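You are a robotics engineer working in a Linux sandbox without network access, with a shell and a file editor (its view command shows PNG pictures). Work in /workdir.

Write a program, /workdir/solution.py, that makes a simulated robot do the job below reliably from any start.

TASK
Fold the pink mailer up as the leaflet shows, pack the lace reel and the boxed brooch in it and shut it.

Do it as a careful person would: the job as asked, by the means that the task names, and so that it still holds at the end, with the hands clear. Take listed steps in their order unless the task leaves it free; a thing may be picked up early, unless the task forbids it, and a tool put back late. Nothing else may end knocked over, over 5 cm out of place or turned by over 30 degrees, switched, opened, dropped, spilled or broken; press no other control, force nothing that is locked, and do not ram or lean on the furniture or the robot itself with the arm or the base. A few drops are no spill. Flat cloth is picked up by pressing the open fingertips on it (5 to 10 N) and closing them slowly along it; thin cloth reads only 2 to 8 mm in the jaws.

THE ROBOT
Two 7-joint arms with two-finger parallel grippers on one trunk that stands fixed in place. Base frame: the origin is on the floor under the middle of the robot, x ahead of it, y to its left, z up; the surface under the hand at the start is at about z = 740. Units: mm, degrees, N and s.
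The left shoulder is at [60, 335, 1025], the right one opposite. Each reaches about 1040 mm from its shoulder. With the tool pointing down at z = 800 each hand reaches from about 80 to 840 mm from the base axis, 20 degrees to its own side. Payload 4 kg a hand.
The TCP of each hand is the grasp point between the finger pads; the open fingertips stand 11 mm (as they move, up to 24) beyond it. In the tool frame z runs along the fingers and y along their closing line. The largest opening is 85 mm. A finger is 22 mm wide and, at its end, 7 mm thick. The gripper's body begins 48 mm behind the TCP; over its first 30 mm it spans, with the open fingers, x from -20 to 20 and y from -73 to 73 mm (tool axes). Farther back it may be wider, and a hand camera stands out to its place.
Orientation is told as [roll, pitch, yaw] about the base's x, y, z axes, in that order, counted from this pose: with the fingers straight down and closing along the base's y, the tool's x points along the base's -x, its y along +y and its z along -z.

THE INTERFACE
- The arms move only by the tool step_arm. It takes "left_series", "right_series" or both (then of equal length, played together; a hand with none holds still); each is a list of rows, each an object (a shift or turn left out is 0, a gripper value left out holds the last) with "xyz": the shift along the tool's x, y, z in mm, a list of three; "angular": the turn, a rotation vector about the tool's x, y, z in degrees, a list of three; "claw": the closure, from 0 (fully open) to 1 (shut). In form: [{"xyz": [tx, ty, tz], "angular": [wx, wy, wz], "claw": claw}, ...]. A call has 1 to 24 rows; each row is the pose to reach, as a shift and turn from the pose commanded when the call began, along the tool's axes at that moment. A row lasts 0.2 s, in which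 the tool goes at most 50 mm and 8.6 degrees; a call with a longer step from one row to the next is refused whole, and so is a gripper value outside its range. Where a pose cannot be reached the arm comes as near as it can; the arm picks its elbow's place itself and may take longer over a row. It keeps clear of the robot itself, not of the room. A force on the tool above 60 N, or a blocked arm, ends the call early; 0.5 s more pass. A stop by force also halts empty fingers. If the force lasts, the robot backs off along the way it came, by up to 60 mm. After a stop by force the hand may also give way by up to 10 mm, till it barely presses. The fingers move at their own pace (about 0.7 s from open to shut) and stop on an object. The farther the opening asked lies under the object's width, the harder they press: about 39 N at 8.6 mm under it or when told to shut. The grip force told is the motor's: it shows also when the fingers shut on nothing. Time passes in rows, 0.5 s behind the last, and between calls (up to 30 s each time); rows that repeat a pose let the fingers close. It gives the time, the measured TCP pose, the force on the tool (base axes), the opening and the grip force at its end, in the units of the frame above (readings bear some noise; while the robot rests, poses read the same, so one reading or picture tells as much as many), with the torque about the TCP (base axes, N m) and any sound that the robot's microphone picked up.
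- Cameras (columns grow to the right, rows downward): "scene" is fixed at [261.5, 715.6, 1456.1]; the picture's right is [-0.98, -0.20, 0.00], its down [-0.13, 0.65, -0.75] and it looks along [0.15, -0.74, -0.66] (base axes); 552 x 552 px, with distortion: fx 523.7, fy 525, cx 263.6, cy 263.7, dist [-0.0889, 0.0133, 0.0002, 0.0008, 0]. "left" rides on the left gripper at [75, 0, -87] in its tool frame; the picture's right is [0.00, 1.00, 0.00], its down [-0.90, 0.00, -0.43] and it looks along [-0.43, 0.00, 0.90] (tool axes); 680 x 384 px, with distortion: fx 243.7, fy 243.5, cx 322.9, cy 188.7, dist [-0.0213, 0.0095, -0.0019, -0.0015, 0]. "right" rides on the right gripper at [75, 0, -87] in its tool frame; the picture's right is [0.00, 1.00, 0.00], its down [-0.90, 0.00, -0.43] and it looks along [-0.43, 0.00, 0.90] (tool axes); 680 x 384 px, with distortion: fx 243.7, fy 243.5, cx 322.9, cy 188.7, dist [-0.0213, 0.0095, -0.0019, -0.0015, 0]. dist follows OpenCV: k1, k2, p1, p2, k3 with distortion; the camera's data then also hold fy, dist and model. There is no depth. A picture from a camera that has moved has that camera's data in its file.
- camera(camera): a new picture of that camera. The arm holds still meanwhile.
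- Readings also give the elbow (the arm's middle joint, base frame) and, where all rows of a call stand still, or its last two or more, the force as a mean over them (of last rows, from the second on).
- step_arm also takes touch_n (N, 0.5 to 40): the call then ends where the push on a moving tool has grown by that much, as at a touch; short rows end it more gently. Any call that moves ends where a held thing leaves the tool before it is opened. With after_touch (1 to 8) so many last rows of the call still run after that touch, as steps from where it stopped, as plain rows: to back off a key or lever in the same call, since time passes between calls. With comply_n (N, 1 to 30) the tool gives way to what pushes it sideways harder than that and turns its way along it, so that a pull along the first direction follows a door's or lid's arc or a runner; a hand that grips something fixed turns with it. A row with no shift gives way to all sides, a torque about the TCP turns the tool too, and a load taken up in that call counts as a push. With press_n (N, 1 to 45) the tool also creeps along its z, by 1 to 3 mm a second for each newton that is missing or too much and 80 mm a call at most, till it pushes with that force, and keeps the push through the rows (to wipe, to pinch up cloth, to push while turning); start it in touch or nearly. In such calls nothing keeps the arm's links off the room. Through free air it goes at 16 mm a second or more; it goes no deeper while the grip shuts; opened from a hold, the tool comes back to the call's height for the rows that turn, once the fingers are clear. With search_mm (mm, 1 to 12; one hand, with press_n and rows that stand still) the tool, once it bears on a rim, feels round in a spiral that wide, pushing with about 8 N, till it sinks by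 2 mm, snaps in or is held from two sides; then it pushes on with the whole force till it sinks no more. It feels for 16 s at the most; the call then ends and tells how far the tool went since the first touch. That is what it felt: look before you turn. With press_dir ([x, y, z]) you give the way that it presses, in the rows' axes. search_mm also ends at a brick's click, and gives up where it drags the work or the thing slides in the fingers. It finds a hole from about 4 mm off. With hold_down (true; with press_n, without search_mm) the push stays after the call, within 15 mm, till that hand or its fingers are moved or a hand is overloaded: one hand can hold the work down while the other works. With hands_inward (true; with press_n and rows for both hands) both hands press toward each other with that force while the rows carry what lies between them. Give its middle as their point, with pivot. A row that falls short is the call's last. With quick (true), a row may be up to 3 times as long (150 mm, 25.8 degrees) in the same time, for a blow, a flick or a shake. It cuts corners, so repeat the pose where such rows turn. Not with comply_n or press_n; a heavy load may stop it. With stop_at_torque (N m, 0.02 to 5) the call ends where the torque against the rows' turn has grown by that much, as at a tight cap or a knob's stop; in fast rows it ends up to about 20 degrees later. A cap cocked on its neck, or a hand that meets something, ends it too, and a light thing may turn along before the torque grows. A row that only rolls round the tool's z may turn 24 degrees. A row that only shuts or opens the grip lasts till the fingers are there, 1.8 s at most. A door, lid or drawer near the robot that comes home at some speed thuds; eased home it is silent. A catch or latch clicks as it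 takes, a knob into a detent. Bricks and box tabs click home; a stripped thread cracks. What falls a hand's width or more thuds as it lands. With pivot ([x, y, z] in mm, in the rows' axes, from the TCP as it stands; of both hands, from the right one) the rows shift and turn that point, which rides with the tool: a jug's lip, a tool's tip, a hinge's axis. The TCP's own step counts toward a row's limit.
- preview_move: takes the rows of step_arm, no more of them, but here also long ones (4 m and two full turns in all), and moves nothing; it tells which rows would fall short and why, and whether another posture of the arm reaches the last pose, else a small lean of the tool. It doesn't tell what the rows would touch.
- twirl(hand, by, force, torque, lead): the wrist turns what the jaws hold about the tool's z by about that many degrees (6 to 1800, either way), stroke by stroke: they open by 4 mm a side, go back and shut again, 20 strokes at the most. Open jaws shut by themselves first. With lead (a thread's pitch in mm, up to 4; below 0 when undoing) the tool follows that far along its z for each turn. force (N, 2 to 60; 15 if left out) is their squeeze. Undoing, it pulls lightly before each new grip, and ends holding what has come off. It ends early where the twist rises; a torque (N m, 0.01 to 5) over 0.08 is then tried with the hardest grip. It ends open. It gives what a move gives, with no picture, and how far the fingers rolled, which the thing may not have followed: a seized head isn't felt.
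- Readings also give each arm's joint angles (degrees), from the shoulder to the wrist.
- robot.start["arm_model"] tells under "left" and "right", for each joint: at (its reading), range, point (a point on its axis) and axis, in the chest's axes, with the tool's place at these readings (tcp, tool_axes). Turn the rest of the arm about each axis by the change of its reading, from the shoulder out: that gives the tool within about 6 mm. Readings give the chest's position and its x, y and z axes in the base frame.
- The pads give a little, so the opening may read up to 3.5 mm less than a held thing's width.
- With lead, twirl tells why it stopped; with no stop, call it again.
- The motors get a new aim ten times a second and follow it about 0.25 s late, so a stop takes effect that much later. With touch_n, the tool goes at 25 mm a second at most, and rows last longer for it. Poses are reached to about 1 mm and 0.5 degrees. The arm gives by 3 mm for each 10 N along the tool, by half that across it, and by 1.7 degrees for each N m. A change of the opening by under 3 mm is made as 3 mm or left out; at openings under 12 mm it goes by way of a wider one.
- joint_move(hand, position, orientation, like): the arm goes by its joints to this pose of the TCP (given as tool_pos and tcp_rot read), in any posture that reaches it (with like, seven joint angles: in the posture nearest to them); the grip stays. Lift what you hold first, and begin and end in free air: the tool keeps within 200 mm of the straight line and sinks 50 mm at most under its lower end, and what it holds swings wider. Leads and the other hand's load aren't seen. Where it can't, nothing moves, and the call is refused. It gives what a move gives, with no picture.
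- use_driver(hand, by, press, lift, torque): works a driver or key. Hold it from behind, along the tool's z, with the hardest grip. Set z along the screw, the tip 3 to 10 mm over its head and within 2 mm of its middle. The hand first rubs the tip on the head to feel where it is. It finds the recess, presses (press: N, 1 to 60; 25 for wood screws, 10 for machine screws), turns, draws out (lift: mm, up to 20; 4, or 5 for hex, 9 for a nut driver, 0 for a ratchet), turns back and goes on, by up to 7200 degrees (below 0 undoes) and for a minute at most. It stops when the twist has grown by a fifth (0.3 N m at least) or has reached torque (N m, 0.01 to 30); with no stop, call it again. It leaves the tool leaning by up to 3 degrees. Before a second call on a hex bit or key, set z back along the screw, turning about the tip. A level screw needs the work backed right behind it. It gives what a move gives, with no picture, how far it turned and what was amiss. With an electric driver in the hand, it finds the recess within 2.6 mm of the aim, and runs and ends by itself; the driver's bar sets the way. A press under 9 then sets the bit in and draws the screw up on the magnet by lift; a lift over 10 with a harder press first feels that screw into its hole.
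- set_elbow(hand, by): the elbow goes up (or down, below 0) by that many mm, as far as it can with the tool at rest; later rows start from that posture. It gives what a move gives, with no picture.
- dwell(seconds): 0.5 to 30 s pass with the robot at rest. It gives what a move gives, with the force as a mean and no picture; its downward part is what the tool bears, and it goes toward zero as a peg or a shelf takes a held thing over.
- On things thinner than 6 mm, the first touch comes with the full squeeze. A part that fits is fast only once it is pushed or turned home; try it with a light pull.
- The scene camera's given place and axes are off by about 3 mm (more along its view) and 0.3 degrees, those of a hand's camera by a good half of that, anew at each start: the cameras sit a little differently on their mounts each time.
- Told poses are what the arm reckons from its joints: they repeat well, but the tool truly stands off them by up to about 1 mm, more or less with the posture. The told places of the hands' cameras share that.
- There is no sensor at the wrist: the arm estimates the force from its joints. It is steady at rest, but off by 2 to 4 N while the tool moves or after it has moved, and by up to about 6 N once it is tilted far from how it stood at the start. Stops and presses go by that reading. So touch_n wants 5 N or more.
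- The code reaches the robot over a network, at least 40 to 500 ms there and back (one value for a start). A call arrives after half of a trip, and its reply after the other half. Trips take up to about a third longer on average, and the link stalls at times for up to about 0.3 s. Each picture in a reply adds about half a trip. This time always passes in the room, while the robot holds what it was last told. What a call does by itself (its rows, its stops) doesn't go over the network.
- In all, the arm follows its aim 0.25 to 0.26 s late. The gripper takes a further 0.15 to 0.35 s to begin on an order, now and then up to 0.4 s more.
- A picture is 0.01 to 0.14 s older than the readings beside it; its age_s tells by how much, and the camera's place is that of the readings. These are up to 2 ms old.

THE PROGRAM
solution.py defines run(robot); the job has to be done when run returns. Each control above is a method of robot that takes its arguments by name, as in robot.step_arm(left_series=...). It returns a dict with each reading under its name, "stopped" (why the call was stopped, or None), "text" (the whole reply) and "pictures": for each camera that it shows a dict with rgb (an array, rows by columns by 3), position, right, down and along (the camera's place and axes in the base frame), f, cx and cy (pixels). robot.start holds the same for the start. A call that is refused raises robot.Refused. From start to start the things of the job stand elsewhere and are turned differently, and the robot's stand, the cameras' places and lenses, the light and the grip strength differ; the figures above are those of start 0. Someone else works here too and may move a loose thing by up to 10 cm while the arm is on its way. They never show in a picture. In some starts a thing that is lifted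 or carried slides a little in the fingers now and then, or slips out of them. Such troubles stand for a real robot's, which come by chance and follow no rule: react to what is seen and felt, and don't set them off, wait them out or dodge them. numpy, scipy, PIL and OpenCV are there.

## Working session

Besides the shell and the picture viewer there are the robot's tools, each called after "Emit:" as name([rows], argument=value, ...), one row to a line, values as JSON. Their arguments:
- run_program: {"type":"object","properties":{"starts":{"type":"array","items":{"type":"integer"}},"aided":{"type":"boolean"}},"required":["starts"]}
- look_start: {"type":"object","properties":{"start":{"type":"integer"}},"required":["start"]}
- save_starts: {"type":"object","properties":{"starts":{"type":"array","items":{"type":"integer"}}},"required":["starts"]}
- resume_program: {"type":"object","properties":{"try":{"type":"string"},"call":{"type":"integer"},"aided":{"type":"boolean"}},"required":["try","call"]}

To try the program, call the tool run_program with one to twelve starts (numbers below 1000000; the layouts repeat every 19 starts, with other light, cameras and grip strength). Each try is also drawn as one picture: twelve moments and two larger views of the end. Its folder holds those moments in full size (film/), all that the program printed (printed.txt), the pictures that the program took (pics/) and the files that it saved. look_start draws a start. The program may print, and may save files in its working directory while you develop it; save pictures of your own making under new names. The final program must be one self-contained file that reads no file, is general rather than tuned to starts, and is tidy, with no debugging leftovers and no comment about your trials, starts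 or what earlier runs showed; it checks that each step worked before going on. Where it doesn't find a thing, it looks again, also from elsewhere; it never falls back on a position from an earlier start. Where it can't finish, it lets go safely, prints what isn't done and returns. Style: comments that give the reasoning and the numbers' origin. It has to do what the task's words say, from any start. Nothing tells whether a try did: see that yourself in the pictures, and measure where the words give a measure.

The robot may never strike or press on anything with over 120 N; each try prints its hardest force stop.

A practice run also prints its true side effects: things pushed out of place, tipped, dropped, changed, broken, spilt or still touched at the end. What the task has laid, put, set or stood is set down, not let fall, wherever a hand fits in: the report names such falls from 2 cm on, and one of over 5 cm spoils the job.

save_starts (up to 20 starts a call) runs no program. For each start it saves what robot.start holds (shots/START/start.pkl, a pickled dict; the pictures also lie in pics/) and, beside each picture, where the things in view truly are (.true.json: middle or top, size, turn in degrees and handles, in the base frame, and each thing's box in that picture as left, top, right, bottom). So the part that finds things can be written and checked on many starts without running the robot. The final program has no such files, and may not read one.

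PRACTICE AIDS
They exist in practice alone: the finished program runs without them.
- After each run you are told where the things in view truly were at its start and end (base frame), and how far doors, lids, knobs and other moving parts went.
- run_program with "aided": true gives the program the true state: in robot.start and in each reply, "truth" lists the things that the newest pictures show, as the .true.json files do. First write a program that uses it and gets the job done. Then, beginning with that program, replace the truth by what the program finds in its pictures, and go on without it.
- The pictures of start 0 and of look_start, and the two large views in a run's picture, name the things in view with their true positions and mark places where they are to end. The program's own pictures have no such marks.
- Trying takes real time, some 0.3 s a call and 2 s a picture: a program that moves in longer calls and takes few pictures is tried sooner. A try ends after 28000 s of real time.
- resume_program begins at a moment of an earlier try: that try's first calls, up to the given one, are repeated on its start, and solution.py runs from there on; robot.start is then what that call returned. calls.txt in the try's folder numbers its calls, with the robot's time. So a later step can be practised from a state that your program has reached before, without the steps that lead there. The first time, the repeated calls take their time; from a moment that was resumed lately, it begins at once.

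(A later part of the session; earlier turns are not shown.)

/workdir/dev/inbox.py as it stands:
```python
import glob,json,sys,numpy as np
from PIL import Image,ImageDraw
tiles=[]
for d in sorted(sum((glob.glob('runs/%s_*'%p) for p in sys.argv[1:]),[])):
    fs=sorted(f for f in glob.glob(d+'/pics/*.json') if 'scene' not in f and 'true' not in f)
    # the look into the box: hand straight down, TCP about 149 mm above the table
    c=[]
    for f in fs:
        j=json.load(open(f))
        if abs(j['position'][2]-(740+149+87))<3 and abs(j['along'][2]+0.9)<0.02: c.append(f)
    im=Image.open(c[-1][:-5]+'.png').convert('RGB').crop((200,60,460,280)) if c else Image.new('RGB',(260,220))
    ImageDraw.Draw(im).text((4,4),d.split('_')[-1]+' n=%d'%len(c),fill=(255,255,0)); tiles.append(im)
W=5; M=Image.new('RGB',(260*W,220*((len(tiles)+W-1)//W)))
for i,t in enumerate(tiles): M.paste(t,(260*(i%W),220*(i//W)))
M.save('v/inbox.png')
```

Emit:
run_program(starts=[107,108,109,110,111,116,118,93,94,95])

```text
start 107: the program ran to its end; ended at 386 s after 188 calls; force stops 0; side effects: none; picture: runs/096_start107/film.png
truly, at the start (base frame, mm): pink mailer middle [390.0, -80.0, 741.0], turned -104.0 degrees; lace reel middle [410.0, 203.0, 749.0], turned -142.0 degrees; pink mailer inside top [394.0, -81.0, 743.0], turned -104.0 degrees; boxed brooch middle [384.0, -476.0, 749.0], turned -106.0 degrees; pink mailer left back ear middle [494.0, 0.0, 741.0], turned to 0.0 degrees (shut 90.0, open 0.0); pink mailer left lid wing middle [572.0, -28.0, 741.0], turned to 0.0 degrees (shut 90.0, open 0.0); pink mailer left inner wall middle [434.0, 98.0, 741.0], turned to -0.0 degrees (shut 90.0, open 0.0); pink mailer left wall top middle [426.0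, 65.0, 741.0], turned to -0.0 degrees (shut 90.0, open 0.0); pink mailer right lid wing middle [526.0, -212.0, 741.0], turned to 0.0 degrees (shut 90.0, open 0.0); pink mailer left outer wall middle [418.0, 32.0, 741.0], turned to -0.0 degrees (shut 90.0, open 0.0); pink mailer right inner wall middle [345.0, -258.0, 741.0], turned to -0.0 degrees (shut 90.0, open 0.0); pink mailer right back ear middle [444.0, -199.0, 741.0], turned to 0.0 degrees (shut 90.0, open 0.0); pink mailer right wall top middle [353.0, -225.0, 741.0], turned to -0.0 degrees (shut 90.0, open 0.0); pink mailer back wall middle [470.0, -100.0, 741.0], turned to -0.0 degrees (shut 90.0, open 0.0); pink mailer lid middle [549.0, -120.0, 741.0], turned to -0.0 degrees (shut 90.0, open 0.0); pink mailer right outer wall middle [362.0, -191.0, 741.0], turned to -0.0 degrees (shut 90.0, open 0.0)
truly, at the end (base frame, mm): pink mailer left wall top middle [432.0, -38.0, 804.0], turned to 93.7 degrees (shut 90.0, open 0.0); pink mailer right wall top middle [432.0, -199.0, 804.0], turned to 94.3 degrees (shut 90.0, open 0.0); pink mailer left outer wall middle [432.0, -35.0, 773.0], turned to 89.6 degrees (shut 90.0, open 0.0); pink mailer right outer wall middle [432.0, -202.0, 773.0], turned to 89.6 degrees (shut 90.0, open 0.0); pink mailer left lid wing middle [434.0, -48.0, 779.0], turned to 94.8 degrees (shut 90.0, open 0.0); pink mailer right lid wing middle [433.0, -189.0, 779.0], turned to 92.2 degrees (shut 90.0, open 0.0); pink mailer left inner wall middle [432.0, -42.0, 773.0], turned to 85.7 degrees (shut 90.0, open 0.0); pink mailer right inner wall middle [432.0, -195.0, 773.0], turned to 85.0 degrees (shut 90.0, open 0.0); pink mailer lid middle [432.0, -118.0, 802.0], turned to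 91.5 degrees (shut 90.0, open 0.0); pink mailer front wall middle [380.0, -118.0, 773.0], turned to 89.2 degrees (shut 90.0, open 0.0); pink mailer tuck flap middle [383.0, -118.0, 772.0], turned to 88.1 degrees (shut 90.0, open 0.0); pink mailer back wall middle [483.0, -119.0, 773.0], turned to 91.2 degrees (shut 90.0, open 0.0)
truly, parts that move: pink mailer left back ear turns from 90 (shut) to 0 (open) degrees: 0 at the start, -0.4 to 159.7 on the way, 89.5 at the end; pink mailer left lid wing turns from 90 (shut) to 0 (open) degrees: 0 at the start, 0 to 168.3 on the way, 94.8 at the end; pink mailer left inner wall turns from 90 (shut) to 0 (open) degrees: -0 at the start, -0 to 110.6 on the way, 85.7 at the end; pink mailer left wall top turns from 90 (shut) to 0 (open) degrees: -0 at the start, -0 to 99.5 on the way, 93.7 at the end; pink mailer right lid wing turns from 90 (shut) to 0 (open) degrees: 0 at the start, -0.3 to 165.3 on the way, 92.2 at the end; pink mailer left outer wall turns from 90 (shut) to 0 (open) degrees: -0 at the start, -0 to 90.4 on the way, 89.6 at the end; pink mailer right inner wall turns from 90 (shut) to 0 (open) degrees: -0 at the start, -0 to 110.4 on the way, 85 at the end; pink mailer right back ear turns from 90 (shut) to 0 (open) degrees: 0 at the start, 0 to 162.7 on the way, 89.5 at the end
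The mailer is folded, packed and shut.

start 108: the program ran to its end; ended at 414 s after 186 calls; force stops 0; side effects: none; picture: runs/096_start108/film.png
truly, at the start (base frame, mm): pink mailer middle [443.0, 12.0, 741.0], turned -125.0 degrees; lace reel middle [470.0, 228.0, 749.0], turned -154.0 degrees; pink mailer inside top [446.0, 10.0, 743.0], turned -125.0 degrees; boxed brooch middle [508.0, -358.0, 749.0], turned 35.0 degrees; pink mailer right lid wing middle [522.0, -160.0, 741.0], turned to 0.0 degrees (shut 90.0, open 0.0); pink mailer left front ear middle [436.0, 143.0, 741.0], turned to -0.0 degrees (shut 90.0, open 0.0); pink mailer right back ear middle [450.0, -118.0, 741.0], turned to 0.0 degrees (shut 90.0, open 0.0); pink mailer left outer wall middle [509.0, 106.0, 741.0], turned to -0.0 degrees (shut 90.0, open 0.0); pink mailer left wall top middle [529.0, 135.0, 741.0], turned to -0.0 degrees (shut 90.0, open 0.0); pink mailer front wall middle [375.0, 60.0, 741.0], turned to 0.0 degrees (shut 90.0, open 0.0); pink mailer lid middle [577.0, -83.0, 741.0], turned to -0.0 degrees (shut 90.0, open 0.0); pink mailer left inner wall middle [549.0, 162.0, 741.0], turned to -0.0 degrees (shut 90.0, open 0.0); pink mailer tuck flap middle [640.0, -128.0, 741.0], turned to -0.0 degrees (shut 90.0, open 0.0); pink mailer back wall middle [511.0, -36.0, 741.0], turned to -0.0 degrees (shut 90.0, open 0.0); pink mailer right wall top middle [356.0, -110.0, 741.0], turned to -0.0 degrees (shut 90.0, open 0.0); pink mailer right inner wall middle [336.0, -137.0, 741.0], turned to -0.0 degrees (shut 90.0, open 0.0)
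truly, at the end (base frame, mm): pink mailer right wall top middle [455.0, -153.0, 804.0], turned to 94.2 degrees (shut 90.0, open 0.0); pink mailer left wall top middle [455.0, 8.0, 804.0], turned to 92.8 degrees (shut 90.0, open 0.0); pink mailer right outer wall middle [455.0, -156.0, 773.0], turned to 89.6 degrees (shut 90.0, open 0.0); pink mailer left outer wall middle [455.0, 11.0, 773.0], turned to 89.6 degrees (shut 90.0, open 0.0); pink mailer right lid wing middle [457.0, -143.0, 779.0], turned to 94.3 degrees (shut 90.0, open 0.0); pink mailer right inner wall middle [455.0, -149.0, 773.0], turned to 85.1 degrees (shut 90.0, open 0.0); pink mailer left lid wing middle [457.0, -2.0, 779.0], turned to 94.4 degrees (shut 90.0, open 0.0); pink mailer lid middle [456.0, -73.0, 802.0], turned to 91.5 degrees (shut 90.0, open 0.0); pink mailer front wall middle [403.0, -73.0, 773.0], turned to 89.2 degrees (shut 90.0, open 0.0); pink mailer tuck flap middle [406.0, -73.0, 772.0], turned to 88.1 degrees (shut 90.0, open 0.0); pink mailer back wall middle [506.0, -73.0, 773.0], turned to 91.1 degrees (shut 90.0, open 0.0)
truly, parts that move: pink mailer right lid wing turns from 90 (shut) to 0 (open) degrees: 0 at the start, -0.1 to 167.6 on the way, 94.3 at the end; pink mailer left front ear turns from 90 (shut) to 0 (open) degrees: -0 at the start, -38.9 to 164 on the way, 89.4 at the end; pink mailer right back ear turns from 90 (shut) to 0 (open) degrees: 0 at the start, 0 to 160.3 on the way, 89.5 at the end; pink mailer left outer wall turns from 90 (shut) to 0 (open) degrees: -0 at the start, -0 to 90.4 on the way, 89.6 at the end; pink mailer left wall top turns from 90 (shut) to 0 (open) degrees: -0 at the start, -0 to 98.8 on the way, 92.8 at the end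; pink mailer front wall turns from 90 (shut) to 0 (open) degrees: 0 at the start, 0 to 142.8 on the way, 89.2 at the end; pink mailer lid turns from 90 (shut) to 0 (open) degrees: -0 at the start, -0.5 to 91.5 on the way, 91.5 at the end; pink mailer left inner wall turns from 90 (shut) to 0 (open) degrees: -0 at the start, -0 to 110.5 on the way, 86.5 at the end
The mailer is folded, packed and shut.

start 109: the program ran to its end; ended at 381 s after 185 calls; force stops 0; side effects: none; picture: runs/096_start109/film.png
truly, at the start (base frame, mm): pink mailer middle [547.0, -11.0, 741.0], turned -58.0 degrees; lace reel middle [544.0, 324.0, 749.0], turned 21.0 degrees; pink mailer inside top [550.0, -9.0, 743.0], turned -58.0 degrees; boxed brooch middle [564.0, -288.0, 749.0], turned 7.0 degrees; pink mailer right front ear middle [531.0, -142.0, 741.0], turned to -0.0 degrees (shut 90.0, open 0.0); pink mailer right wall top middle [625.0, -139.0, 741.0], turned to -0.0 degrees (shut 90.0, open 0.0); pink mailer right inner wall middle [643.0, -168.0, 741.0], turned to -0.0 degrees (shut 90.0, open 0.0); pink mailer right outer wall middle [607.0, -109.0, 741.0], turned to -0.0 degrees (shut 90.0, open 0.0); pink mailer front wall middle [477.0, -55.0, 741.0], turned to 0.0 degrees (shut 90.0, open 0.0); pink mailer left inner wall middle [451.0, 145.0, 741.0], turned to -0.0 degrees (shut 90.0, open 0.0); pink mailer left wall top middle [468.0, 116.0, 741.0], turned to -0.0 degrees (shut 90.0, open 0.0); pink mailer left back ear middle [563.0, 119.0, 741.0], turned to 0.0 degrees (shut 90.0, open 0.0); pink mailer left outer wall middle [487.0, 87.0, 741.0], turned to -0.0 degrees (shut 90.0, open 0.0); pink mailer left lid wing middle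 [637.0, 156.0, 741.0], turned to 0.0 degrees (shut 90.0, open 0.0); pink mailer right back ear middle [670.0, -56.0, 741.0], turned to 0.0 degrees (shut 90.0, open 0.0); pink mailer left front ear middle [424.0, 33.0, 741.0], turned to -0.0 degrees (shut 90.0, open 0.0)
truly, at the end (base frame, mm): pink mailer right wall top middle [498.0, -72.0, 804.0], turned to 94.3 degrees (shut 90.0, open 0.0); pink mailer left wall top middle [495.0, 89.0, 804.0], turned to 94.0 degrees (shut 90.0, open 0.0); pink mailer right outer wall middle [498.0, -75.0, 773.0], turned to 89.6 degrees (shut 90.0, open 0.0); pink mailer left outer wall middle [495.0, 92.0, 773.0], turned to 89.6 degrees (shut 90.0, open 0.0); pink mailer right lid wing middle [499.0, -61.0, 779.0], turned to 95.5 degrees (shut 90.0, open 0.0); pink mailer right inner wall middle [498.0, -68.0, 773.0], turned to 85.0 degrees (shut 90.0, open 0.0); pink mailer left lid wing middle [497.0, 79.0, 779.0], turned to 92.6 degrees (shut 90.0, open 0.0); pink mailer left inner wall middle [495.0, 85.0, 773.0], turned to 85.3 degrees (shut 90.0, open 0.0); pink mailer lid middle [497.0, 8.0, 802.0], turned to 91.5 degrees (shut 90.0, open 0.0); pink mailer front wall middle [444.0, 7.0, 773.0], turned to 89.2 degrees (shut 90.0, open 0.0); pink mailer tuck flap middle [447.0, 7.0, 772.0], turned to 88.1 degrees (shut 90.0, open 0.0); pink mailer back wall middle [547.0, 9.0, 773.0], turned to 91.1 degrees (shut 90.0, open 0.0)
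truly, parts that move: pink mailer right front ear turns from 90 (shut) to 0 (open) degrees: -0 at the start, -37.1 to 165.1 on the way, 89.4 at the end; pink mailer right wall top turns from 90 (shut) to 0 (open) degrees: -0 at the start, -0.1 to 99.3 on the way, 94.3 at the end; pink mailer right inner wall turns from 90 (shut) to 0 (open) degrees: -0 at the start, -0 to 109.9 on the way, 85 at the end; pink mailer right outer wall turns from 90 (shut) to 0 (open) degrees: -0 at the start, -1.5 to 90.4 on the way, 89.6 at the end; pink mailer front wall turns from 90 (shut) to 0 (open) degrees: 0 at the start, 0 to 140.7 on the way, 89.2 at the end; pink mailer left inner wall turns from 90 (shut) to 0 (open) degrees: -0 at the start, -0 to 109.9 on the way, 85.3 at the end; pink mailer left wall top turns from 90 (shut) to 0 (open) degrees: -0 at the start, -0.1 to 99 on the way, 94 at the end; pink mailer left back ear turns from 90 (shut) to 0 (open) degrees: 0 at the start, 0 to 161.6 on the way, 89.5 at the end
The mailer is folded, packed and shut.

start 110: the program ran to its end; ended at 371 s after 193 calls; force stops 0; side effects: none; picture: runs/096_start110/film.png
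truly, at the start (base frame, mm): pink mailer middle [471.0, -109.0, 741.0], turned -88.0 degrees; lace reel middle [468.0, 169.0, 749.0], turned -29.0 degrees; pink mailer inside top [475.0, -109.0, 743.0], turned -88.0 degrees; boxed brooch middle [509.0, -442.0, 749.0], turned -168.0 degrees; pink mailer left wall top middle [466.0, 41.0, 741.0], turned to -0.0 degrees (shut 90.0, open 0.0); pink mailer left outer wall middle [467.0, 6.0, 741.0], turned to -0.0 degrees (shut 90.0, open 0.0); pink mailer left inner wall middle [465.0, 75.0, 741.0], turned to -0.0 degrees (shut 90.0, open 0.0); pink mailer left front ear middle [386.0, -9.0, 741.0], turned to -0.0 degrees (shut 90.0, open 0.0); pink mailer left back ear middle [549.0, -3.0, 741.0], turned to 0.0 degrees (shut 90.0, open 0.0); pink mailer right inner wall middle [478.0, -292.0, 741.0], turned to -0.0 degrees (shut 90.0, open 0.0); pink mailer right wall top middle [477.0, -259.0, 741.0], turned to -0.0 degrees (shut 90.0, open 0.0); pink mailer front wall middle [389.0, -112.0, 741.0], turned to 0.0 degrees (shut 90.0, open 0.0); pink mailer right outer wall middle [476.0, -224.0, 741.0], turned to -0.0 degrees (shut 90.0, open 0.0); pink mailer back wall middle [554.0, -106.0, 741.0], turned to -0.0 degrees (shut 90.0, open 0.0); pink mailer right back ear middle [557.0, -208.0, 741.0], turned to 0.0 degrees (shut 90.0, open 0.0); pink mailer left lid wing middle [632.0, -8.0, 741.0], turned to 0.0 degrees (shut 90.0, open 0.0)
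truly, at the end (base frame, mm): pink mailer right wall top middle [452.0, -220.0, 804.0], turned to 94.3 degrees (shut 90.0, open 0.0); pink mailer left wall top middle [455.0, -59.0, 804.0], turned to 93.0 degrees (shut 90.0, open 0.0); pink mailer right outer wall middle [452.0, -223.0, 773.0], turned to 89.6 degrees (shut 90.0, open 0.0); pink mailer left outer wall middle [455.0, -56.0, 773.0], turned to 89.6 degrees (shut 90.0, open 0.0); pink mailer right lid wing middle [453.0, -210.0, 779.0], turned to 93.9 degrees (shut 90.0, open 0.0); pink mailer right inner wall middle [452.0, -216.0, 773.0], turned to 85.0 degrees (shut 90.0, open 0.0); pink mailer left lid wing middle [457.0, -69.0, 779.0], turned to 92.7 degrees (shut 90.0, open 0.0); pink mailer lid middle [454.0, -140.0, 802.0], turned to 91.5 degrees (shut 90.0, open 0.0); pink mailer front wall middle [402.0, -138.0, 773.0], turned to 89.2 degrees (shut 90.0, open 0.0); pink mailer tuck flap middle [405.0, -139.0, 772.0], turned to 88.1 degrees (shut 90.0, open 0.0); pink mailer back wall middle [504.0, -141.0, 773.0], turned to 91.2 degrees (shut 90.0, open 0.0)
truly, parts that move: pink mailer left wall top turns from 90 (shut) to 0 (open) degrees: -0 at the start, -0 to 99.3 on the way, 93 at the end; pink mailer left outer wall turns from 90 (shut) to 0 (open) degrees: -0 at the start, -0 to 90.4 on the way, 89.6 at the end; pink mailer left inner wall turns from 90 (shut) to 0 (open) degrees: -0 at the start, -0 to 108.8 on the way, 86.4 at the end; pink mailer left front ear turns from 90 (shut) to 0 (open) degrees: -0 at the start, -37.9 to 166.6 on the way, 89.4 at the end; pink mailer left back ear turns from 90 (shut) to 0 (open) degrees: 0 at the start, -0.4 to 159.4 on the way, 89.5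 at the end; pink mailer right inner wall turns from 90 (shut) to 0 (open) degrees: -0 at the start, -0 to 108 on the way, 85 at the end; pink mailer right wall top turns from 90 (shut) to 0 (open) degrees: -0 at the start, -0 to 99.1 on the way, 94.3 at the end; pink mailer front wall turns from 90 (shut) to 0 (open) degrees: 0 at the start, 0 to 142.6 on the way, 89.2 at the end
The mailer is folded, packed and shut.

start 111: the program ran to its end; ended at 369 s after 187 calls; force stops 0; side effects: none; picture: runs/096_start111/film.png
truly, at the start (base frame, mm): pink mailer middle [348.0, 75.0, 741.0], turned -99.0 degrees; lace reel middle [335.0, 386.0, 749.0], turned -137.0 degrees; pink mailer inside top [352.0, 74.0, 743.0], turned -99.0 degrees; boxed brooch middle [368.0, -290.0, 749.0], turned 22.0 degrees; pink mailer right lid wing middle [496.0, -44.0, 741.0], turned to 0.0 degrees (shut 90.0, open 0.0); pink mailer right back ear middle [413.0, -39.0, 741.0], turned to 0.0 degrees (shut 90.0, open 0.0); pink mailer tuck flap middle [587.0, 39.0, 741.0], turned to -0.0 degrees (shut 90.0, open 0.0); pink mailer lid middle [511.0, 50.0, 741.0], turned to -0.0 degrees (shut 90.0, open 0.0); mailer leaflet middle [775.0, -19.0, 873.0], turned -96.0 degrees; pink mailer left inner wall middle [375.0, 257.0, 741.0], turned to -0.0 degrees (shut 90.0, open 0.0); pink mailer back wall middle [430.0, 63.0, 741.0], turned to -0.0 degrees (shut 90.0, open 0.0); pink mailer left wall top middle [370.0, 223.0, 741.0], turned to -0.0 degrees (shut 90.0, open 0.0); pink mailer left back ear middle [444.0, 164.0, 741.0], turned to 0.0 degrees (shut 90.0, open 0.0); pink mailer left outer wall middle [365.0, 189.0, 741.0], turned to -0.0 degrees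 (shut 90.0, open 0.0); pink mailer right wall top middle [326.0, -73.0, 741.0], turned to -0.0 degrees (shut 90.0, open 0.0); pink mailer right outer wall middle [331.0, -39.0, 741.0], turned to -0.0 degrees (shut 90.0, open 0.0)
truly, at the end (base frame, mm): pink mailer middle [430.0, 35.0, 741.0], turned -91.0 degrees; pink mailer right wall top middle [428.0, -45.0, 804.0], turned to 94.2 degrees (shut 90.0, open 0.0); pink mailer left wall top middle [431.0, 116.0, 804.0], turned to 92.9 degrees (shut 90.0, open 0.0); pink mailer right outer wall middle [428.0, -48.0, 773.0], turned to 89.6 degrees (shut 90.0, open 0.0); pink mailer left outer wall middle [431.0, 119.0, 773.0], turned to 89.6 degrees (shut 90.0, open 0.0); pink mailer right lid wing middle [430.0, -35.0, 779.0], turned to 94.2 degrees (shut 90.0, open 0.0); pink mailer right inner wall middle [429.0, -41.0, 773.0], turned to 85.1 degrees (shut 90.0, open 0.0); pink mailer left lid wing middle [433.0, 106.0, 779.0], turned to 92.3 degrees (shut 90.0, open 0.0); pink mailer left inner wall middle [431.0, 112.0, 774.0], turned to 86.4 degrees (shut 90.0, open 0.0); pink mailer lid middle [430.0, 35.0, 802.0], turned to 91.5 degrees (shut 90.0, open 0.0); pink mailer front wall middle [378.0, 36.0, 773.0], turned to 89.2 degrees (shut 90.0, open 0.0); pink mailer tuck flap middle [381.0, 36.0, 772.0], turned to 88.1 degrees (shut 90.0, open 0.0); pink mailer back wall middle [481.0, 35.0, 773.0], turned to 91.2 degrees (shut 90.0, open 0.0); mailer leaflet middle [775.0, -19.0, 873.0], turned -96.0 degrees
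truly, parts that move: pink mailer right lid wing turns from 90 (shut) to 0 (open) degrees: 0 at the start, -0.2 to 169.4 on the way, 94.2 at the end; pink mailer right back ear turns from 90 (shut) to 0 (open) degrees: 0 at the start, -1.2 to 163.9 on the way, 89.5 at the end; pink mailer tuck flap turns from 90 (shut) to 0 (open) degrees: -0 at the start, -0 to 116.3 on the way, 88.1 at the end; pink mailer lid turns from 90 (shut) to 0 (open) degrees: -0 at the start, -0 to 91.5 on the way, 91.5 at the end; pink mailer left inner wall turns from 90 (shut) to 0 (open) degrees: -0 at the start, -0 to 109.2 on the way, 86.4 at the end; pink mailer back wall turns from 90 (shut) to 0 (open) degrees: -0 at the start, -0 to 91.2 on the way, 91.2 at the end; pink mailer left wall top turns from 90 (shut) to 0 (open) degrees: -0 at the start, -0 to 99.4 on the way, 92.9 at the end; pink mailer left back ear turns from 90 (shut) to 0 (open) degrees: 0 at the start, 0 to 157.2 on the way, 89.5 at the end
The mailer is folded, packed and shut.

start 116: the program ran to its end; ended at 452 s after 217 calls; force stops 0; side effects: none; picture: runs/096_start116/film.png
truly, at the start (base frame, mm): pink mailer middle [392.0, 73.0, 741.0], turned -138.0 degrees; lace reel middle [313.0, 259.0, 749.0], turned 170.0 degrees; pink mailer inside top [395.0, 70.0, 743.0], turned -138.0 degrees; boxed brooch middle [352.0, -366.0, 749.0], turned -66.0 degrees; pink mailer tuck flap middle [556.0, -106.0, 741.0], turned to -0.0 degrees (shut 90.0, open 0.0); pink mailer right lid wing middle [433.0, -113.0, 741.0], turned to 0.0 degrees (shut 90.0, open 0.0); pink mailer lid middle [503.0, -49.0, 741.0], turned to -0.0 degrees (shut 90.0, open 0.0); pink mailer left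 inner wall middle [528.0, 197.0, 741.0], turned to -0.0 degrees (shut 90.0, open 0.0); pink mailer left front ear middle [413.0, 202.0, 741.0], turned to -0.0 degrees (shut 90.0, open 0.0); pink mailer left wall top middle [503.0, 174.0, 741.0], turned to -0.0 degrees (shut 90.0, open 0.0); pink mailer right back ear middle [372.0, -57.0, 741.0], turned to 0.0 degrees (shut 90.0, open 0.0); pink mailer left outer wall middle [477.0, 150.0, 741.0], turned to -0.0 degrees (shut 90.0, open 0.0); pink mailer back wall middle [449.0, 11.0, 741.0], turned to -0.0 degrees (shut 90.0, open 0.0); pink mailer left lid wing middle [573.0, 16.0, 741.0], turned to 0.0 degrees (shut 90.0, open 0.0); mailer leaflet middle [737.0, -5.0, 873.0], turned -94.0 degrees; pink mailer left back ear middle [523.0, 82.0, 741.0], turned to 0.0 degrees (shut 90.0, open 0.0)
truly, at the end (base frame, mm): pink mailer left wall top middle [432.0, 30.0, 805.0], turned to 87.8 degrees (shut 90.0, open 0.0); pink mailer right wall top middle [434.0, -130.0, 804.0], turned to 94.2 degrees (shut 90.0, open 0.0); pink mailer right outer wall middle [435.0, -134.0, 773.0], turned to 89.6 degrees (shut 90.0, open 0.0); pink mailer left outer wall middle [432.0, 33.0, 773.0], turned to 89.6 degrees (shut 90.0, open 0.0); pink mailer right lid wing middle [436.0, -121.0, 779.0], turned to 92.7 degrees (shut 90.0, open 0.0); pink mailer left lid wing middle [434.0, 20.0, 779.0], turned to 93.6 degrees (shut 90.0, open 0.0); pink mailer right inner wall middle [434.0, -127.0, 773.0], turned to 85.1 degrees (shut 90.0, open 0.0); pink mailer lid middle [434.0, -50.0, 802.0], turned to 91.5 degrees (shut 90.0, open 0.0); pink mailer front wall middle [381.0, -51.0, 773.0], turned to 89.2 degrees (shut 90.0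, open 0.0); pink mailer tuck flap middle [384.0, -51.0, 772.0], turned to 88.1 degrees (shut 90.0, open 0.0); pink mailer back wall middle [484.0, -50.0, 773.0], turned to 91.2 degrees (shut 90.0, open 0.0); mailer leaflet middle [737.0, -5.0, 873.0], turned -94.0 degrees
truly, parts that move: pink mailer tuck flap turns from 90 (shut) to 0 (open) degrees: -0 at the start, -0.8 to 113.7 on the way, 88.1 at the end; pink mailer right lid wing turns from 90 (shut) to 0 (open) degrees: 0 at the start, -0.2 to 166.6 on the way, 92.7 at the end; pink mailer lid turns from 90 (shut) to 0 (open) degrees: -0 at the start, -0.4 to 91.5 on the way, 91.5 at the end; pink mailer left inner wall turns from 90 (shut) to 0 (open) degrees: -0 at the start, -0 to 109.2 on the way, 91.6 at the end; pink mailer left front ear turns from 90 (shut) to 0 (open) degrees: -0 at the start, -40.1 to 161.2 on the way, 89.4 at the end; pink mailer left wall top turns from 90 (shut) to 0 (open) degrees: -0 at the start, -0 to 99.4 on the way, 87.8 at the end; pink mailer right back ear turns from 90 (shut) to 0 (open) degrees: 0 at the start, -0.1 to 164.3 on the way, 89.5 at the end; pink mailer left outer wall turns from 90 (shut) to 0 (open) degrees: -0 at the start, -0 to 90.4 on the way, 89.6 at the end
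The mailer is folded, packed and shut.

start 118: the program ran to its end; ended at 389 s after 186 calls; force stops 0; side effects: none; picture: runs/096_start118/film.png
truly, at the start (base frame, mm): pink mailer middle [507.0, -117.0, 741.0], turned -54.0 degrees; lace reel middle [497.0, 168.0, 749.0], turned -171.0 degrees; pink mailer inside top [511.0, -114.0, 743.0], turned -54.0 degrees; boxed brooch middle [546.0, -477.0, 749.0], turned 76.0 degrees; pink mailer left lid wing middle [584.0, 57.0, 741.0], turned to 0.0 degrees (shut 90.0, open 0.0); pink mailer left back ear middle [513.0, 14.0, 741.0], turned to 0.0 degrees (shut 90.0, open 0.0); pink mailer left wall top middle [419.0, 5.0, 741.0], turned to -0.0 degrees (shut 90.0, open 0.0); pink mailer left outer wall middle [440.0, -23.0, 741.0], turned to -0.0 degrees (shut 90.0, open 0.0); pink mailer lid middle [640.0, -20.0, 741.0], turned to -0.0 degrees (shut 90.0, open 0.0); pink mailer left inner wall middle [399.0, 32.0, 741.0], turned to -0.0 degrees (shut 90.0, open 0.0); pink mailer back wall middle [575.0, -68.0, 741.0], turned to -0.0 degrees (shut 90.0, open 0.0); pink mailer right front ear middle [502.0, -247.0, 741.0], turned to -0.0 degrees (shut 90.0, open 0.0); pink mailer tuck flap middle [703.0, 26.0, 741.0], turned to -0.0 degrees (shut 90.0, open 0.0); pink mailer front wall middle [440.0, -165.0, 741.0], turned to 0.0 degrees (shut 90.0, open 0.0); pink mailer right outer wall middle [575.0, -210.0, 741.0], turned to -0.0 degrees (shut 90.0, open 0.0); pink mailer right wall top middle [595.0, -238.0, 741.0], turned to -0.0 degrees (shut 90.0, open 0.0)
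truly, at the end (base frame, mm): pink mailer right wall top middle [501.0, -240.0, 804.0], turned to 94.4 degrees (shut 90.0, open 0.0); pink mailer left wall top middle [503.0, -79.0, 804.0], turned to 92.6 degrees (shut 90.0, open 0.0); pink mailer right outer wall middle [501.0, -243.0, 773.0], turned to 89.6 degrees (shut 90.0, open 0.0); pink mailer left outer wall middle [503.0, -76.0, 773.0], turned to 89.6 degrees (shut 90.0, open 0.0); pink mailer right lid wing middle [502.0, -231.0, 779.0], turned to 92.2 degrees (shut 90.0, open 0.0); pink mailer right inner wall middle [501.0, -236.0, 773.0], turned to 85.0 degrees (shut 90.0, open 0.0); pink mailer left lid wing middle [504.0, -90.0, 779.0], turned to 95.7 degrees (shut 90.0, open 0.0); pink mailer lid middle [502.0, -160.0, 802.0], turned to 91.5 degrees (shut 90.0, open 0.0); pink mailer front wall middle [450.0, -159.0, 773.0], turned to 89.2 degrees (shut 90.0, open 0.0); pink mailer tuck flap middle [453.0, -159.0, 772.0], turned to 88.1 degrees (shut 90.0, open 0.0); pink mailer back wall middle [553.0, -160.0, 773.0], turned to 91.2 degrees (shut 90.0, open 0.0)
truly, parts that move: pink mailer left lid wing turns from 90 (shut) to 0 (open) degrees: 0 at the start, 0 to 168.7 on the way, 95.7 at the end; pink mailer left back ear turns from 90 (shut) to 0 (open) degrees: 0 at the start, -0.5 to 162.5 on the way, 89.5 at the end; pink mailer left wall top turns from 90 (shut) to 0 (open) degrees: -0 at the start, -0.1 to 98.5 on the way, 92.6 at the end; pink mailer left outer wall turns from 90 (shut) to 0 (open) degrees: -0 at the start, -0 to 90.2 on the way, 89.6 at the end; pink mailer lid turns from 90 (shut) to 0 (open) degrees: -0 at the start, -0.9 to 91.5 on the way, 91.5 at the end; pink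 mailer left inner wall turns from 90 (shut) to 0 (open) degrees: -0 at the start, -0 to 110.2 on the way, 86.7 at the end; pink mailer back wall turns from 90 (shut) to 0 (open) degrees: -0 at the start, -0 to 91.2 on the way, 91.2 at the end; pink mailer right front ear turns from 90 (shut) to 0 (open) degrees: -0 at the start, -38.1 to 157.9 on the way, 89.4 at the end
The mailer is folded, packed and shut.

start 93: the program ran to its end; ended at 392 s after 190 calls; force stops 0; side effects: none; picture: runs/096_start93/film.png
truly, at the start (base frame, mm): pink mailer middle [367.0, -170.0, 741.0], turned -107.0 degrees; lace reel middle [389.0, 207.0, 749.0], turned 157.0 degrees; pink mailer inside top [370.0, -172.0, 743.0], turned -107.0 degrees; boxed brooch middle [427.0, -451.0, 749.0], turned 83.0 degrees; pink mailer left inner wall middle [420.0, 6.0, 741.0], turned to -0.0 degrees (shut 90.0, open 0.0); pink mailer left wall top middle [410.0, -27.0, 741.0], turned to -0.0 degrees (shut 90.0, open 0.0); pink mailer left outer wall middle [400.0, -60.0, 741.0], turned to -0.0 degrees (shut 90.0, open 0.0); pink mailer left front ear middle [318.0, -49.0, 741.0], turned to -0.0 degrees (shut 90.0, open 0.0); pink mailer left back ear middle [474.0, -96.0, 741.0], turned to 0.0 degrees (shut 90.0, open 0.0); pink mailer front wall middle [288.0, -146.0, 741.0], turned to 0.0 degrees (shut 90.0, open 0.0); pink mailer right back ear middle [415.0, -292.0, 741.0], turned to 0.0 degrees (shut 90.0, open 0.0); pink mailer right lid wing middle [496.0, -309.0, 741.0], turned to 0.0 degrees (shut 90.0, open 0.0); pink mailer right wall top middle [323.0, -314.0, 741.0], turned to -0.0 degrees (shut 90.0, open 0.0); pink mailer right inner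 wall middle [313.0, -346.0, 741.0], turned to -0.0 degrees (shut 90.0, open 0.0); pink mailer right outer wall middle [333.0, -280.0, 741.0], turned to -0.0 degrees (shut 90.0, open 0.0); pink mailer left lid wing middle [551.0, -127.0, 741.0], turned to 0.0 degrees (shut 90.0, open 0.0)
truly, at the end (base frame, mm): pink mailer right wall top middle [431.0, -201.0, 804.0], turned to 94.3 degrees (shut 90.0, open 0.0); pink mailer left wall top middle [433.0, -41.0, 804.0], turned to 94.0 degrees (shut 90.0, open 0.0); pink mailer right outer wall middle [431.0, -204.0, 773.0], turned to 89.6 degrees (shut 90.0, open 0.0); pink mailer left outer wall middle [433.0, -37.0, 773.0], turned to 89.6 degrees (shut 90.0, open 0.0); pink mailer right lid wing middle [433.0, -191.0, 779.0], turned to 93.6 degrees (shut 90.0, open 0.0); pink mailer left lid wing middle [434.0, -50.0, 779.0], turned to 93.2 degrees (shut 90.0, open 0.0); pink mailer right inner wall middle [431.0, -197.0, 773.0], turned to 85.1 degrees (shut 90.0, open 0.0); pink mailer left inner wall middle [433.0, -44.0, 773.0], turned to 85.3 degrees (shut 90.0, open 0.0); pink mailer lid middle [432.0, -121.0, 802.0], turned to 91.4 degrees (shut 90.0, open 0.0); pink mailer front wall middle [380.0, -120.0, 773.0], turned to 89.2 degrees (shut 90.0, open 0.0); pink mailer tuck flap middle [383.0, -120.0, 772.0], turned to 88.1 degrees (shut 90.0, open 0.0); pink mailer back wall middle [483.0, -121.0, 773.0], turned to 91.2 degrees (shut 90.0, open 0.0); mailer leaflet middle [762.0, -151.0, 873.0], turned -84.0 degrees
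truly, parts that move: pink mailer left inner wall turns from 90 (shut) to 0 (open) degrees: -0 at the start, -0 to 109.7 on the way, 85.3 at the end; pink mailer left wall top turns from 90 (shut) to 0 (open) degrees: -0 at the start, -0 to 99 on the way, 94 at the end; pink mailer left outer wall turns from 90 (shut) to 0 (open) degrees: -0 at the start, -0 to 90.3 on the way, 89.6 at the end; pink mailer left front ear turns from 90 (shut) to 0 (open) degrees: -0 at the start, -39.4 to 170.3 on the way, 89.4 at the end; pink mailer left back ear turns from 90 (shut) to 0 (open) degrees: 0 at the start, -0.4 to 159.2 on the way, 89.5 at the end; pink mailer front wall turns from 90 (shut) to 0 (open) degrees: 0 at the start, 0 to 143.7 on the way, 89.2 at the end; pink mailer right back ear turns from 90 (shut) to 0 (open) degrees: 0 at the start, 0 to 160.8 on the way, 89.5 at the end; pink mailer right lid wing turns from 90 (shut) to 0 (open) degrees: 0 at the start, -0.2 to 168.2 on the way, 93.6 at the end
The mailer is folded, packed and shut.

start 94: the program ran to its end; ended at 442 s after 191 calls; force stops 0; side effects: none; picture: runs/096_start94/film.png
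truly, at the start (base frame, mm): pink mailer middle [453.0, 60.0, 741.0], turned -85.0 degrees; lace reel middle [420.0, 344.0, 749.0], turned -163.0 degrees; pink mailer inside top [457.0, 60.0, 743.0], turned -85.0 degrees; boxed brooch middle [457.0, -352.0, 749.0], turned -139.0 degrees; pink mailer right inner wall middle [468.0, -123.0, 741.0], turned to -0.0 degrees (shut 90.0, open 0.0); pink mailer right wall top middle [466.0, -89.0, 741.0], turned to -0.0 degrees (shut 90.0, open 0.0); pink mailer left inner wall middle [437.0, 243.0, 741.0], turned to -0.0 degrees (shut 90.0, open 0.0); pink mailer left wall top middle [440.0, 209.0, 741.0], turned to -0.0 degrees (shut 90.0, open 0.0); pink mailer right outer wall middle [463.0, -54.0, 741.0], turned to -0.0 degrees (shut 90.0, open 0.0); pink mailer left back ear middle [526.0, 169.0, 741.0], turned to 0.0 degrees (shut 90.0, open 0.0); pink mailer left outer wall middle [443.0, 175.0, 741.0], turned to -0.0 degrees (shut 90.0, open 0.0); pink mailer right back ear middle [543.0, -35.0, 741.0], turned to 0.0 degrees (shut 90.0, open 0.0); pink mailer right front ear middle [380.0, -49.0, 741.0], turned to -0.0 degrees (shut 90.0, open 0.0); pink mailer left lid wing middle [609.0, 169.0, 741.0], turned to 0.0 degrees (shut 90.0, open 0.0); pink mailer right lid wing middle [625.0, -21.0, 741.0], turned to 0.0 degrees (shut 90.0, open 0.0); pink mailer left front ear middle [363.0, 155.0, 741.0], turned to -0.0 degrees (shut 90.0, open 0.0)
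truly, at the end (base frame, mm): pink mailer right wall top middle [428.0, -84.0, 804.0], turned to 94.2 degrees (shut 90.0, open 0.0); pink mailer left wall top middle [431.0, 77.0, 804.0], turned to 93.7 degrees (shut 90.0, open 0.0); pink mailer right outer wall middle [428.0, -87.0, 773.0], turned to 89.6 degrees (shut 90.0, open 0.0); pink mailer left outer wall middle [431.0, 80.0, 773.0], turned to 89.6 degrees (shut 90.0, open 0.0); pink mailer right lid wing middle [430.0, -74.0, 779.0], turned to 94.4 degrees (shut 90.0, open 0.0); pink mailer right inner wall middle [428.0, -80.0, 773.0], turned to 85.1 degrees (shut 90.0, open 0.0); pink mailer left lid wing middle [432.0, 67.0, 779.0], turned to 94.3 degrees (shut 90.0, open 0.0); pink mailer lid middle [430.0, -4.0, 802.0], turned to 91.5 degrees (shut 90.0, open 0.0); pink mailer front wall middle [377.0, -3.0, 773.0], turned to 89.2 degrees (shut 90.0, open 0.0); pink mailer back wall middle [480.0, -4.0, 773.0], turned to 91.1 degrees (shut 90.0, open 0.0)
truly, parts that move: pink mailer right inner wall turns from 90 (shut) to 0 (open) degrees: -0 at the start, -0 to 109.5 on the way, 85.1 at the end; pink mailer right wall top turns from 90 (shut) to 0 (open) degrees: -0 at the start, -0 to 99.4 on the way, 94.2 at the end; pink mailer left inner wall turns from 90 (shut) to 0 (open) degrees: -0 at the start, -0 to 110.2 on the way, 85.6 at the end; pink mailer left wall top turns from 90 (shut) to 0 (open) degrees: -0 at the start, -0 to 99.1 on the way, 93.7 at the end; pink mailer right outer wall turns from 90 (shut) to 0 (open) degrees: -0 at the start, -0 to 90.4 on the way, 89.6 at the end; pink mailer left back ear turns from 90 (shut) to 0 (open) degrees: 0 at the start, -0.1 to 160.6 on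 the way, 89.5 at the end; pink mailer left outer wall turns from 90 (shut) to 0 (open) degrees: -0 at the start, -0 to 90 on the way, 89.6 at the end; pink mailer right back ear turns from 90 (shut) to 0 (open) degrees: 0 at the start, 0 to 161.3 on the way, 89.5 at the end
The mailer is folded, packed and shut.

start 95: the program ran to its end; ended at 407 s after 204 calls; force stops 0; side effects: none; picture: runs/096_start95/film.png
truly, at the start (base frame, mm): pink mailer middle [376.0, -24.0, 741.0], turned -91.0 degrees; lace reel middle [366.0, 316.0, 749.0], turned -76.0 degrees; pink mailer inside top [380.0, -24.0, 743.0], turned -91.0 degrees; boxed brooch middle [427.0, -339.0, 749.0], turned 124.0 degrees; pink mailer left back ear middle [459.0, 77.0, 741.0], turned to 0.0 degrees (shut 90.0, open 0.0); pink mailer left inner wall middle [379.0, 160.0, 741.0], turned to -0.0 degrees (shut 90.0, open 0.0); pink mailer left lid wing middle [542.0, 68.0, 741.0], turned to 0.0 degrees (shut 90.0, open 0.0); pink mailer left wall top middle [378.0, 126.0, 741.0], turned to -0.0 degrees (shut 90.0, open 0.0); pink mailer left outer wall middle [378.0, 91.0, 741.0], turned to -0.0 degrees (shut 90.0, open 0.0); pink mailer right back ear middle [455.0, -128.0, 741.0], turned to 0.0 degrees (shut 90.0, open 0.0); pink mailer right inner wall middle [373.0, -208.0, 741.0], turned to -0.0 degrees (shut 90.0, open 0.0); pink mailer right lid wing middle [538.0, -122.0, 741.0], turned to 0.0 degrees (shut 90.0, open 0.0); pink mailer right wall top middle [373.0, -174.0, 741.0], turned to -0.0 degrees (shut 90.0, open 0.0); pink mailer right outer wall middle [374.0, -139.0, 741.0], turned to -0.0 degrees (shut 90.0, open 0.0); pink mailer lid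 middle [540.0, -27.0, 741.0], turned to -0.0 degrees (shut 90.0, open 0.0); pink mailer back wall middle [459.0, -26.0, 741.0], turned to -0.0 degrees (shut 90.0, open 0.0)
truly, at the end (base frame, mm): pink mailer left wall top middle [430.0, 72.0, 804.0], turned to 94.0 degrees (shut 90.0, open 0.0); pink mailer right wall top middle [429.0, -88.0, 804.0], turned to 94.1 degrees (shut 90.0, open 0.0); pink mailer left outer wall middle [430.0, 75.0, 773.0], turned to 89.6 degrees (shut 90.0, open 0.0); pink mailer right outer wall middle [429.0, -92.0, 773.0], turned to 89.6 degrees (shut 90.0, open 0.0); pink mailer left lid wing middle [432.0, 63.0, 779.0], turned to 92.4 degrees (shut 90.0, open 0.0); pink mailer right lid wing middle [430.0, -79.0, 779.0], turned to 92.5 degrees (shut 90.0, open 0.0); pink mailer left inner wall middle [430.0, 68.0, 773.0], turned to 85.4 degrees (shut 90.0, open 0.0); pink mailer right inner wall middle [429.0, -85.0, 773.0], turned to 85.2 degrees (shut 90.0, open 0.0); pink mailer lid middle [430.0, -8.0, 802.0], turned to 91.5 degrees (shut 90.0, open 0.0); pink mailer front wall middle [378.0, -8.0, 773.0], turned to 89.2 degrees (shut 90.0, open 0.0); pink mailer back wall middle [480.0, -9.0, 773.0], turned to 91.1 degrees (shut 90.0, open 0.0)
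truly, parts that move: pink mailer left back ear turns from 90 (shut) to 0 (open) degrees: 0 at the start, -0.1 to 159 on the way, 89.5 at the end; pink mailer left inner wall turns from 90 (shut) to 0 (open) degrees: -0 at the start, -0 to 108.6 on the way, 85.4 at the end; pink mailer left lid wing turns from 90 (shut) to 0 (open) degrees: 0 at the start, 0 to 166.7 on the way, 92.4 at the end; pink mailer left wall top turns from 90 (shut) to 0 (open) degrees: -0 at the start, -0 to 99.4 on the way, 94 at the end; pink mailer left outer wall turns from 90 (shut) to 0 (open) degrees: -0 at the start, -0 to 90.4 on the way, 89.6 at the end; pink mailer right back ear turns from 90 (shut) to 0 (open) degrees: 0 at the start, 0 to 164 on the way, 89.5 at the end; pink mailer right inner wall turns from 90 (shut) to 0 (open) degrees: -0 at the start, -0 to 108.3 on the way, 85.2 at the end; pink mailer right lid wing turns from 90 (shut) to 0 (open) degrees: 0 at the start, 0 to 166.7 on the way, 92.5 at the end
The mailer is folded, packed and shut.
```

```bash
cd /workdir && python dev/inbox.py 096; cmp solution.py cand_096.py && echo same
```

```text
same
```

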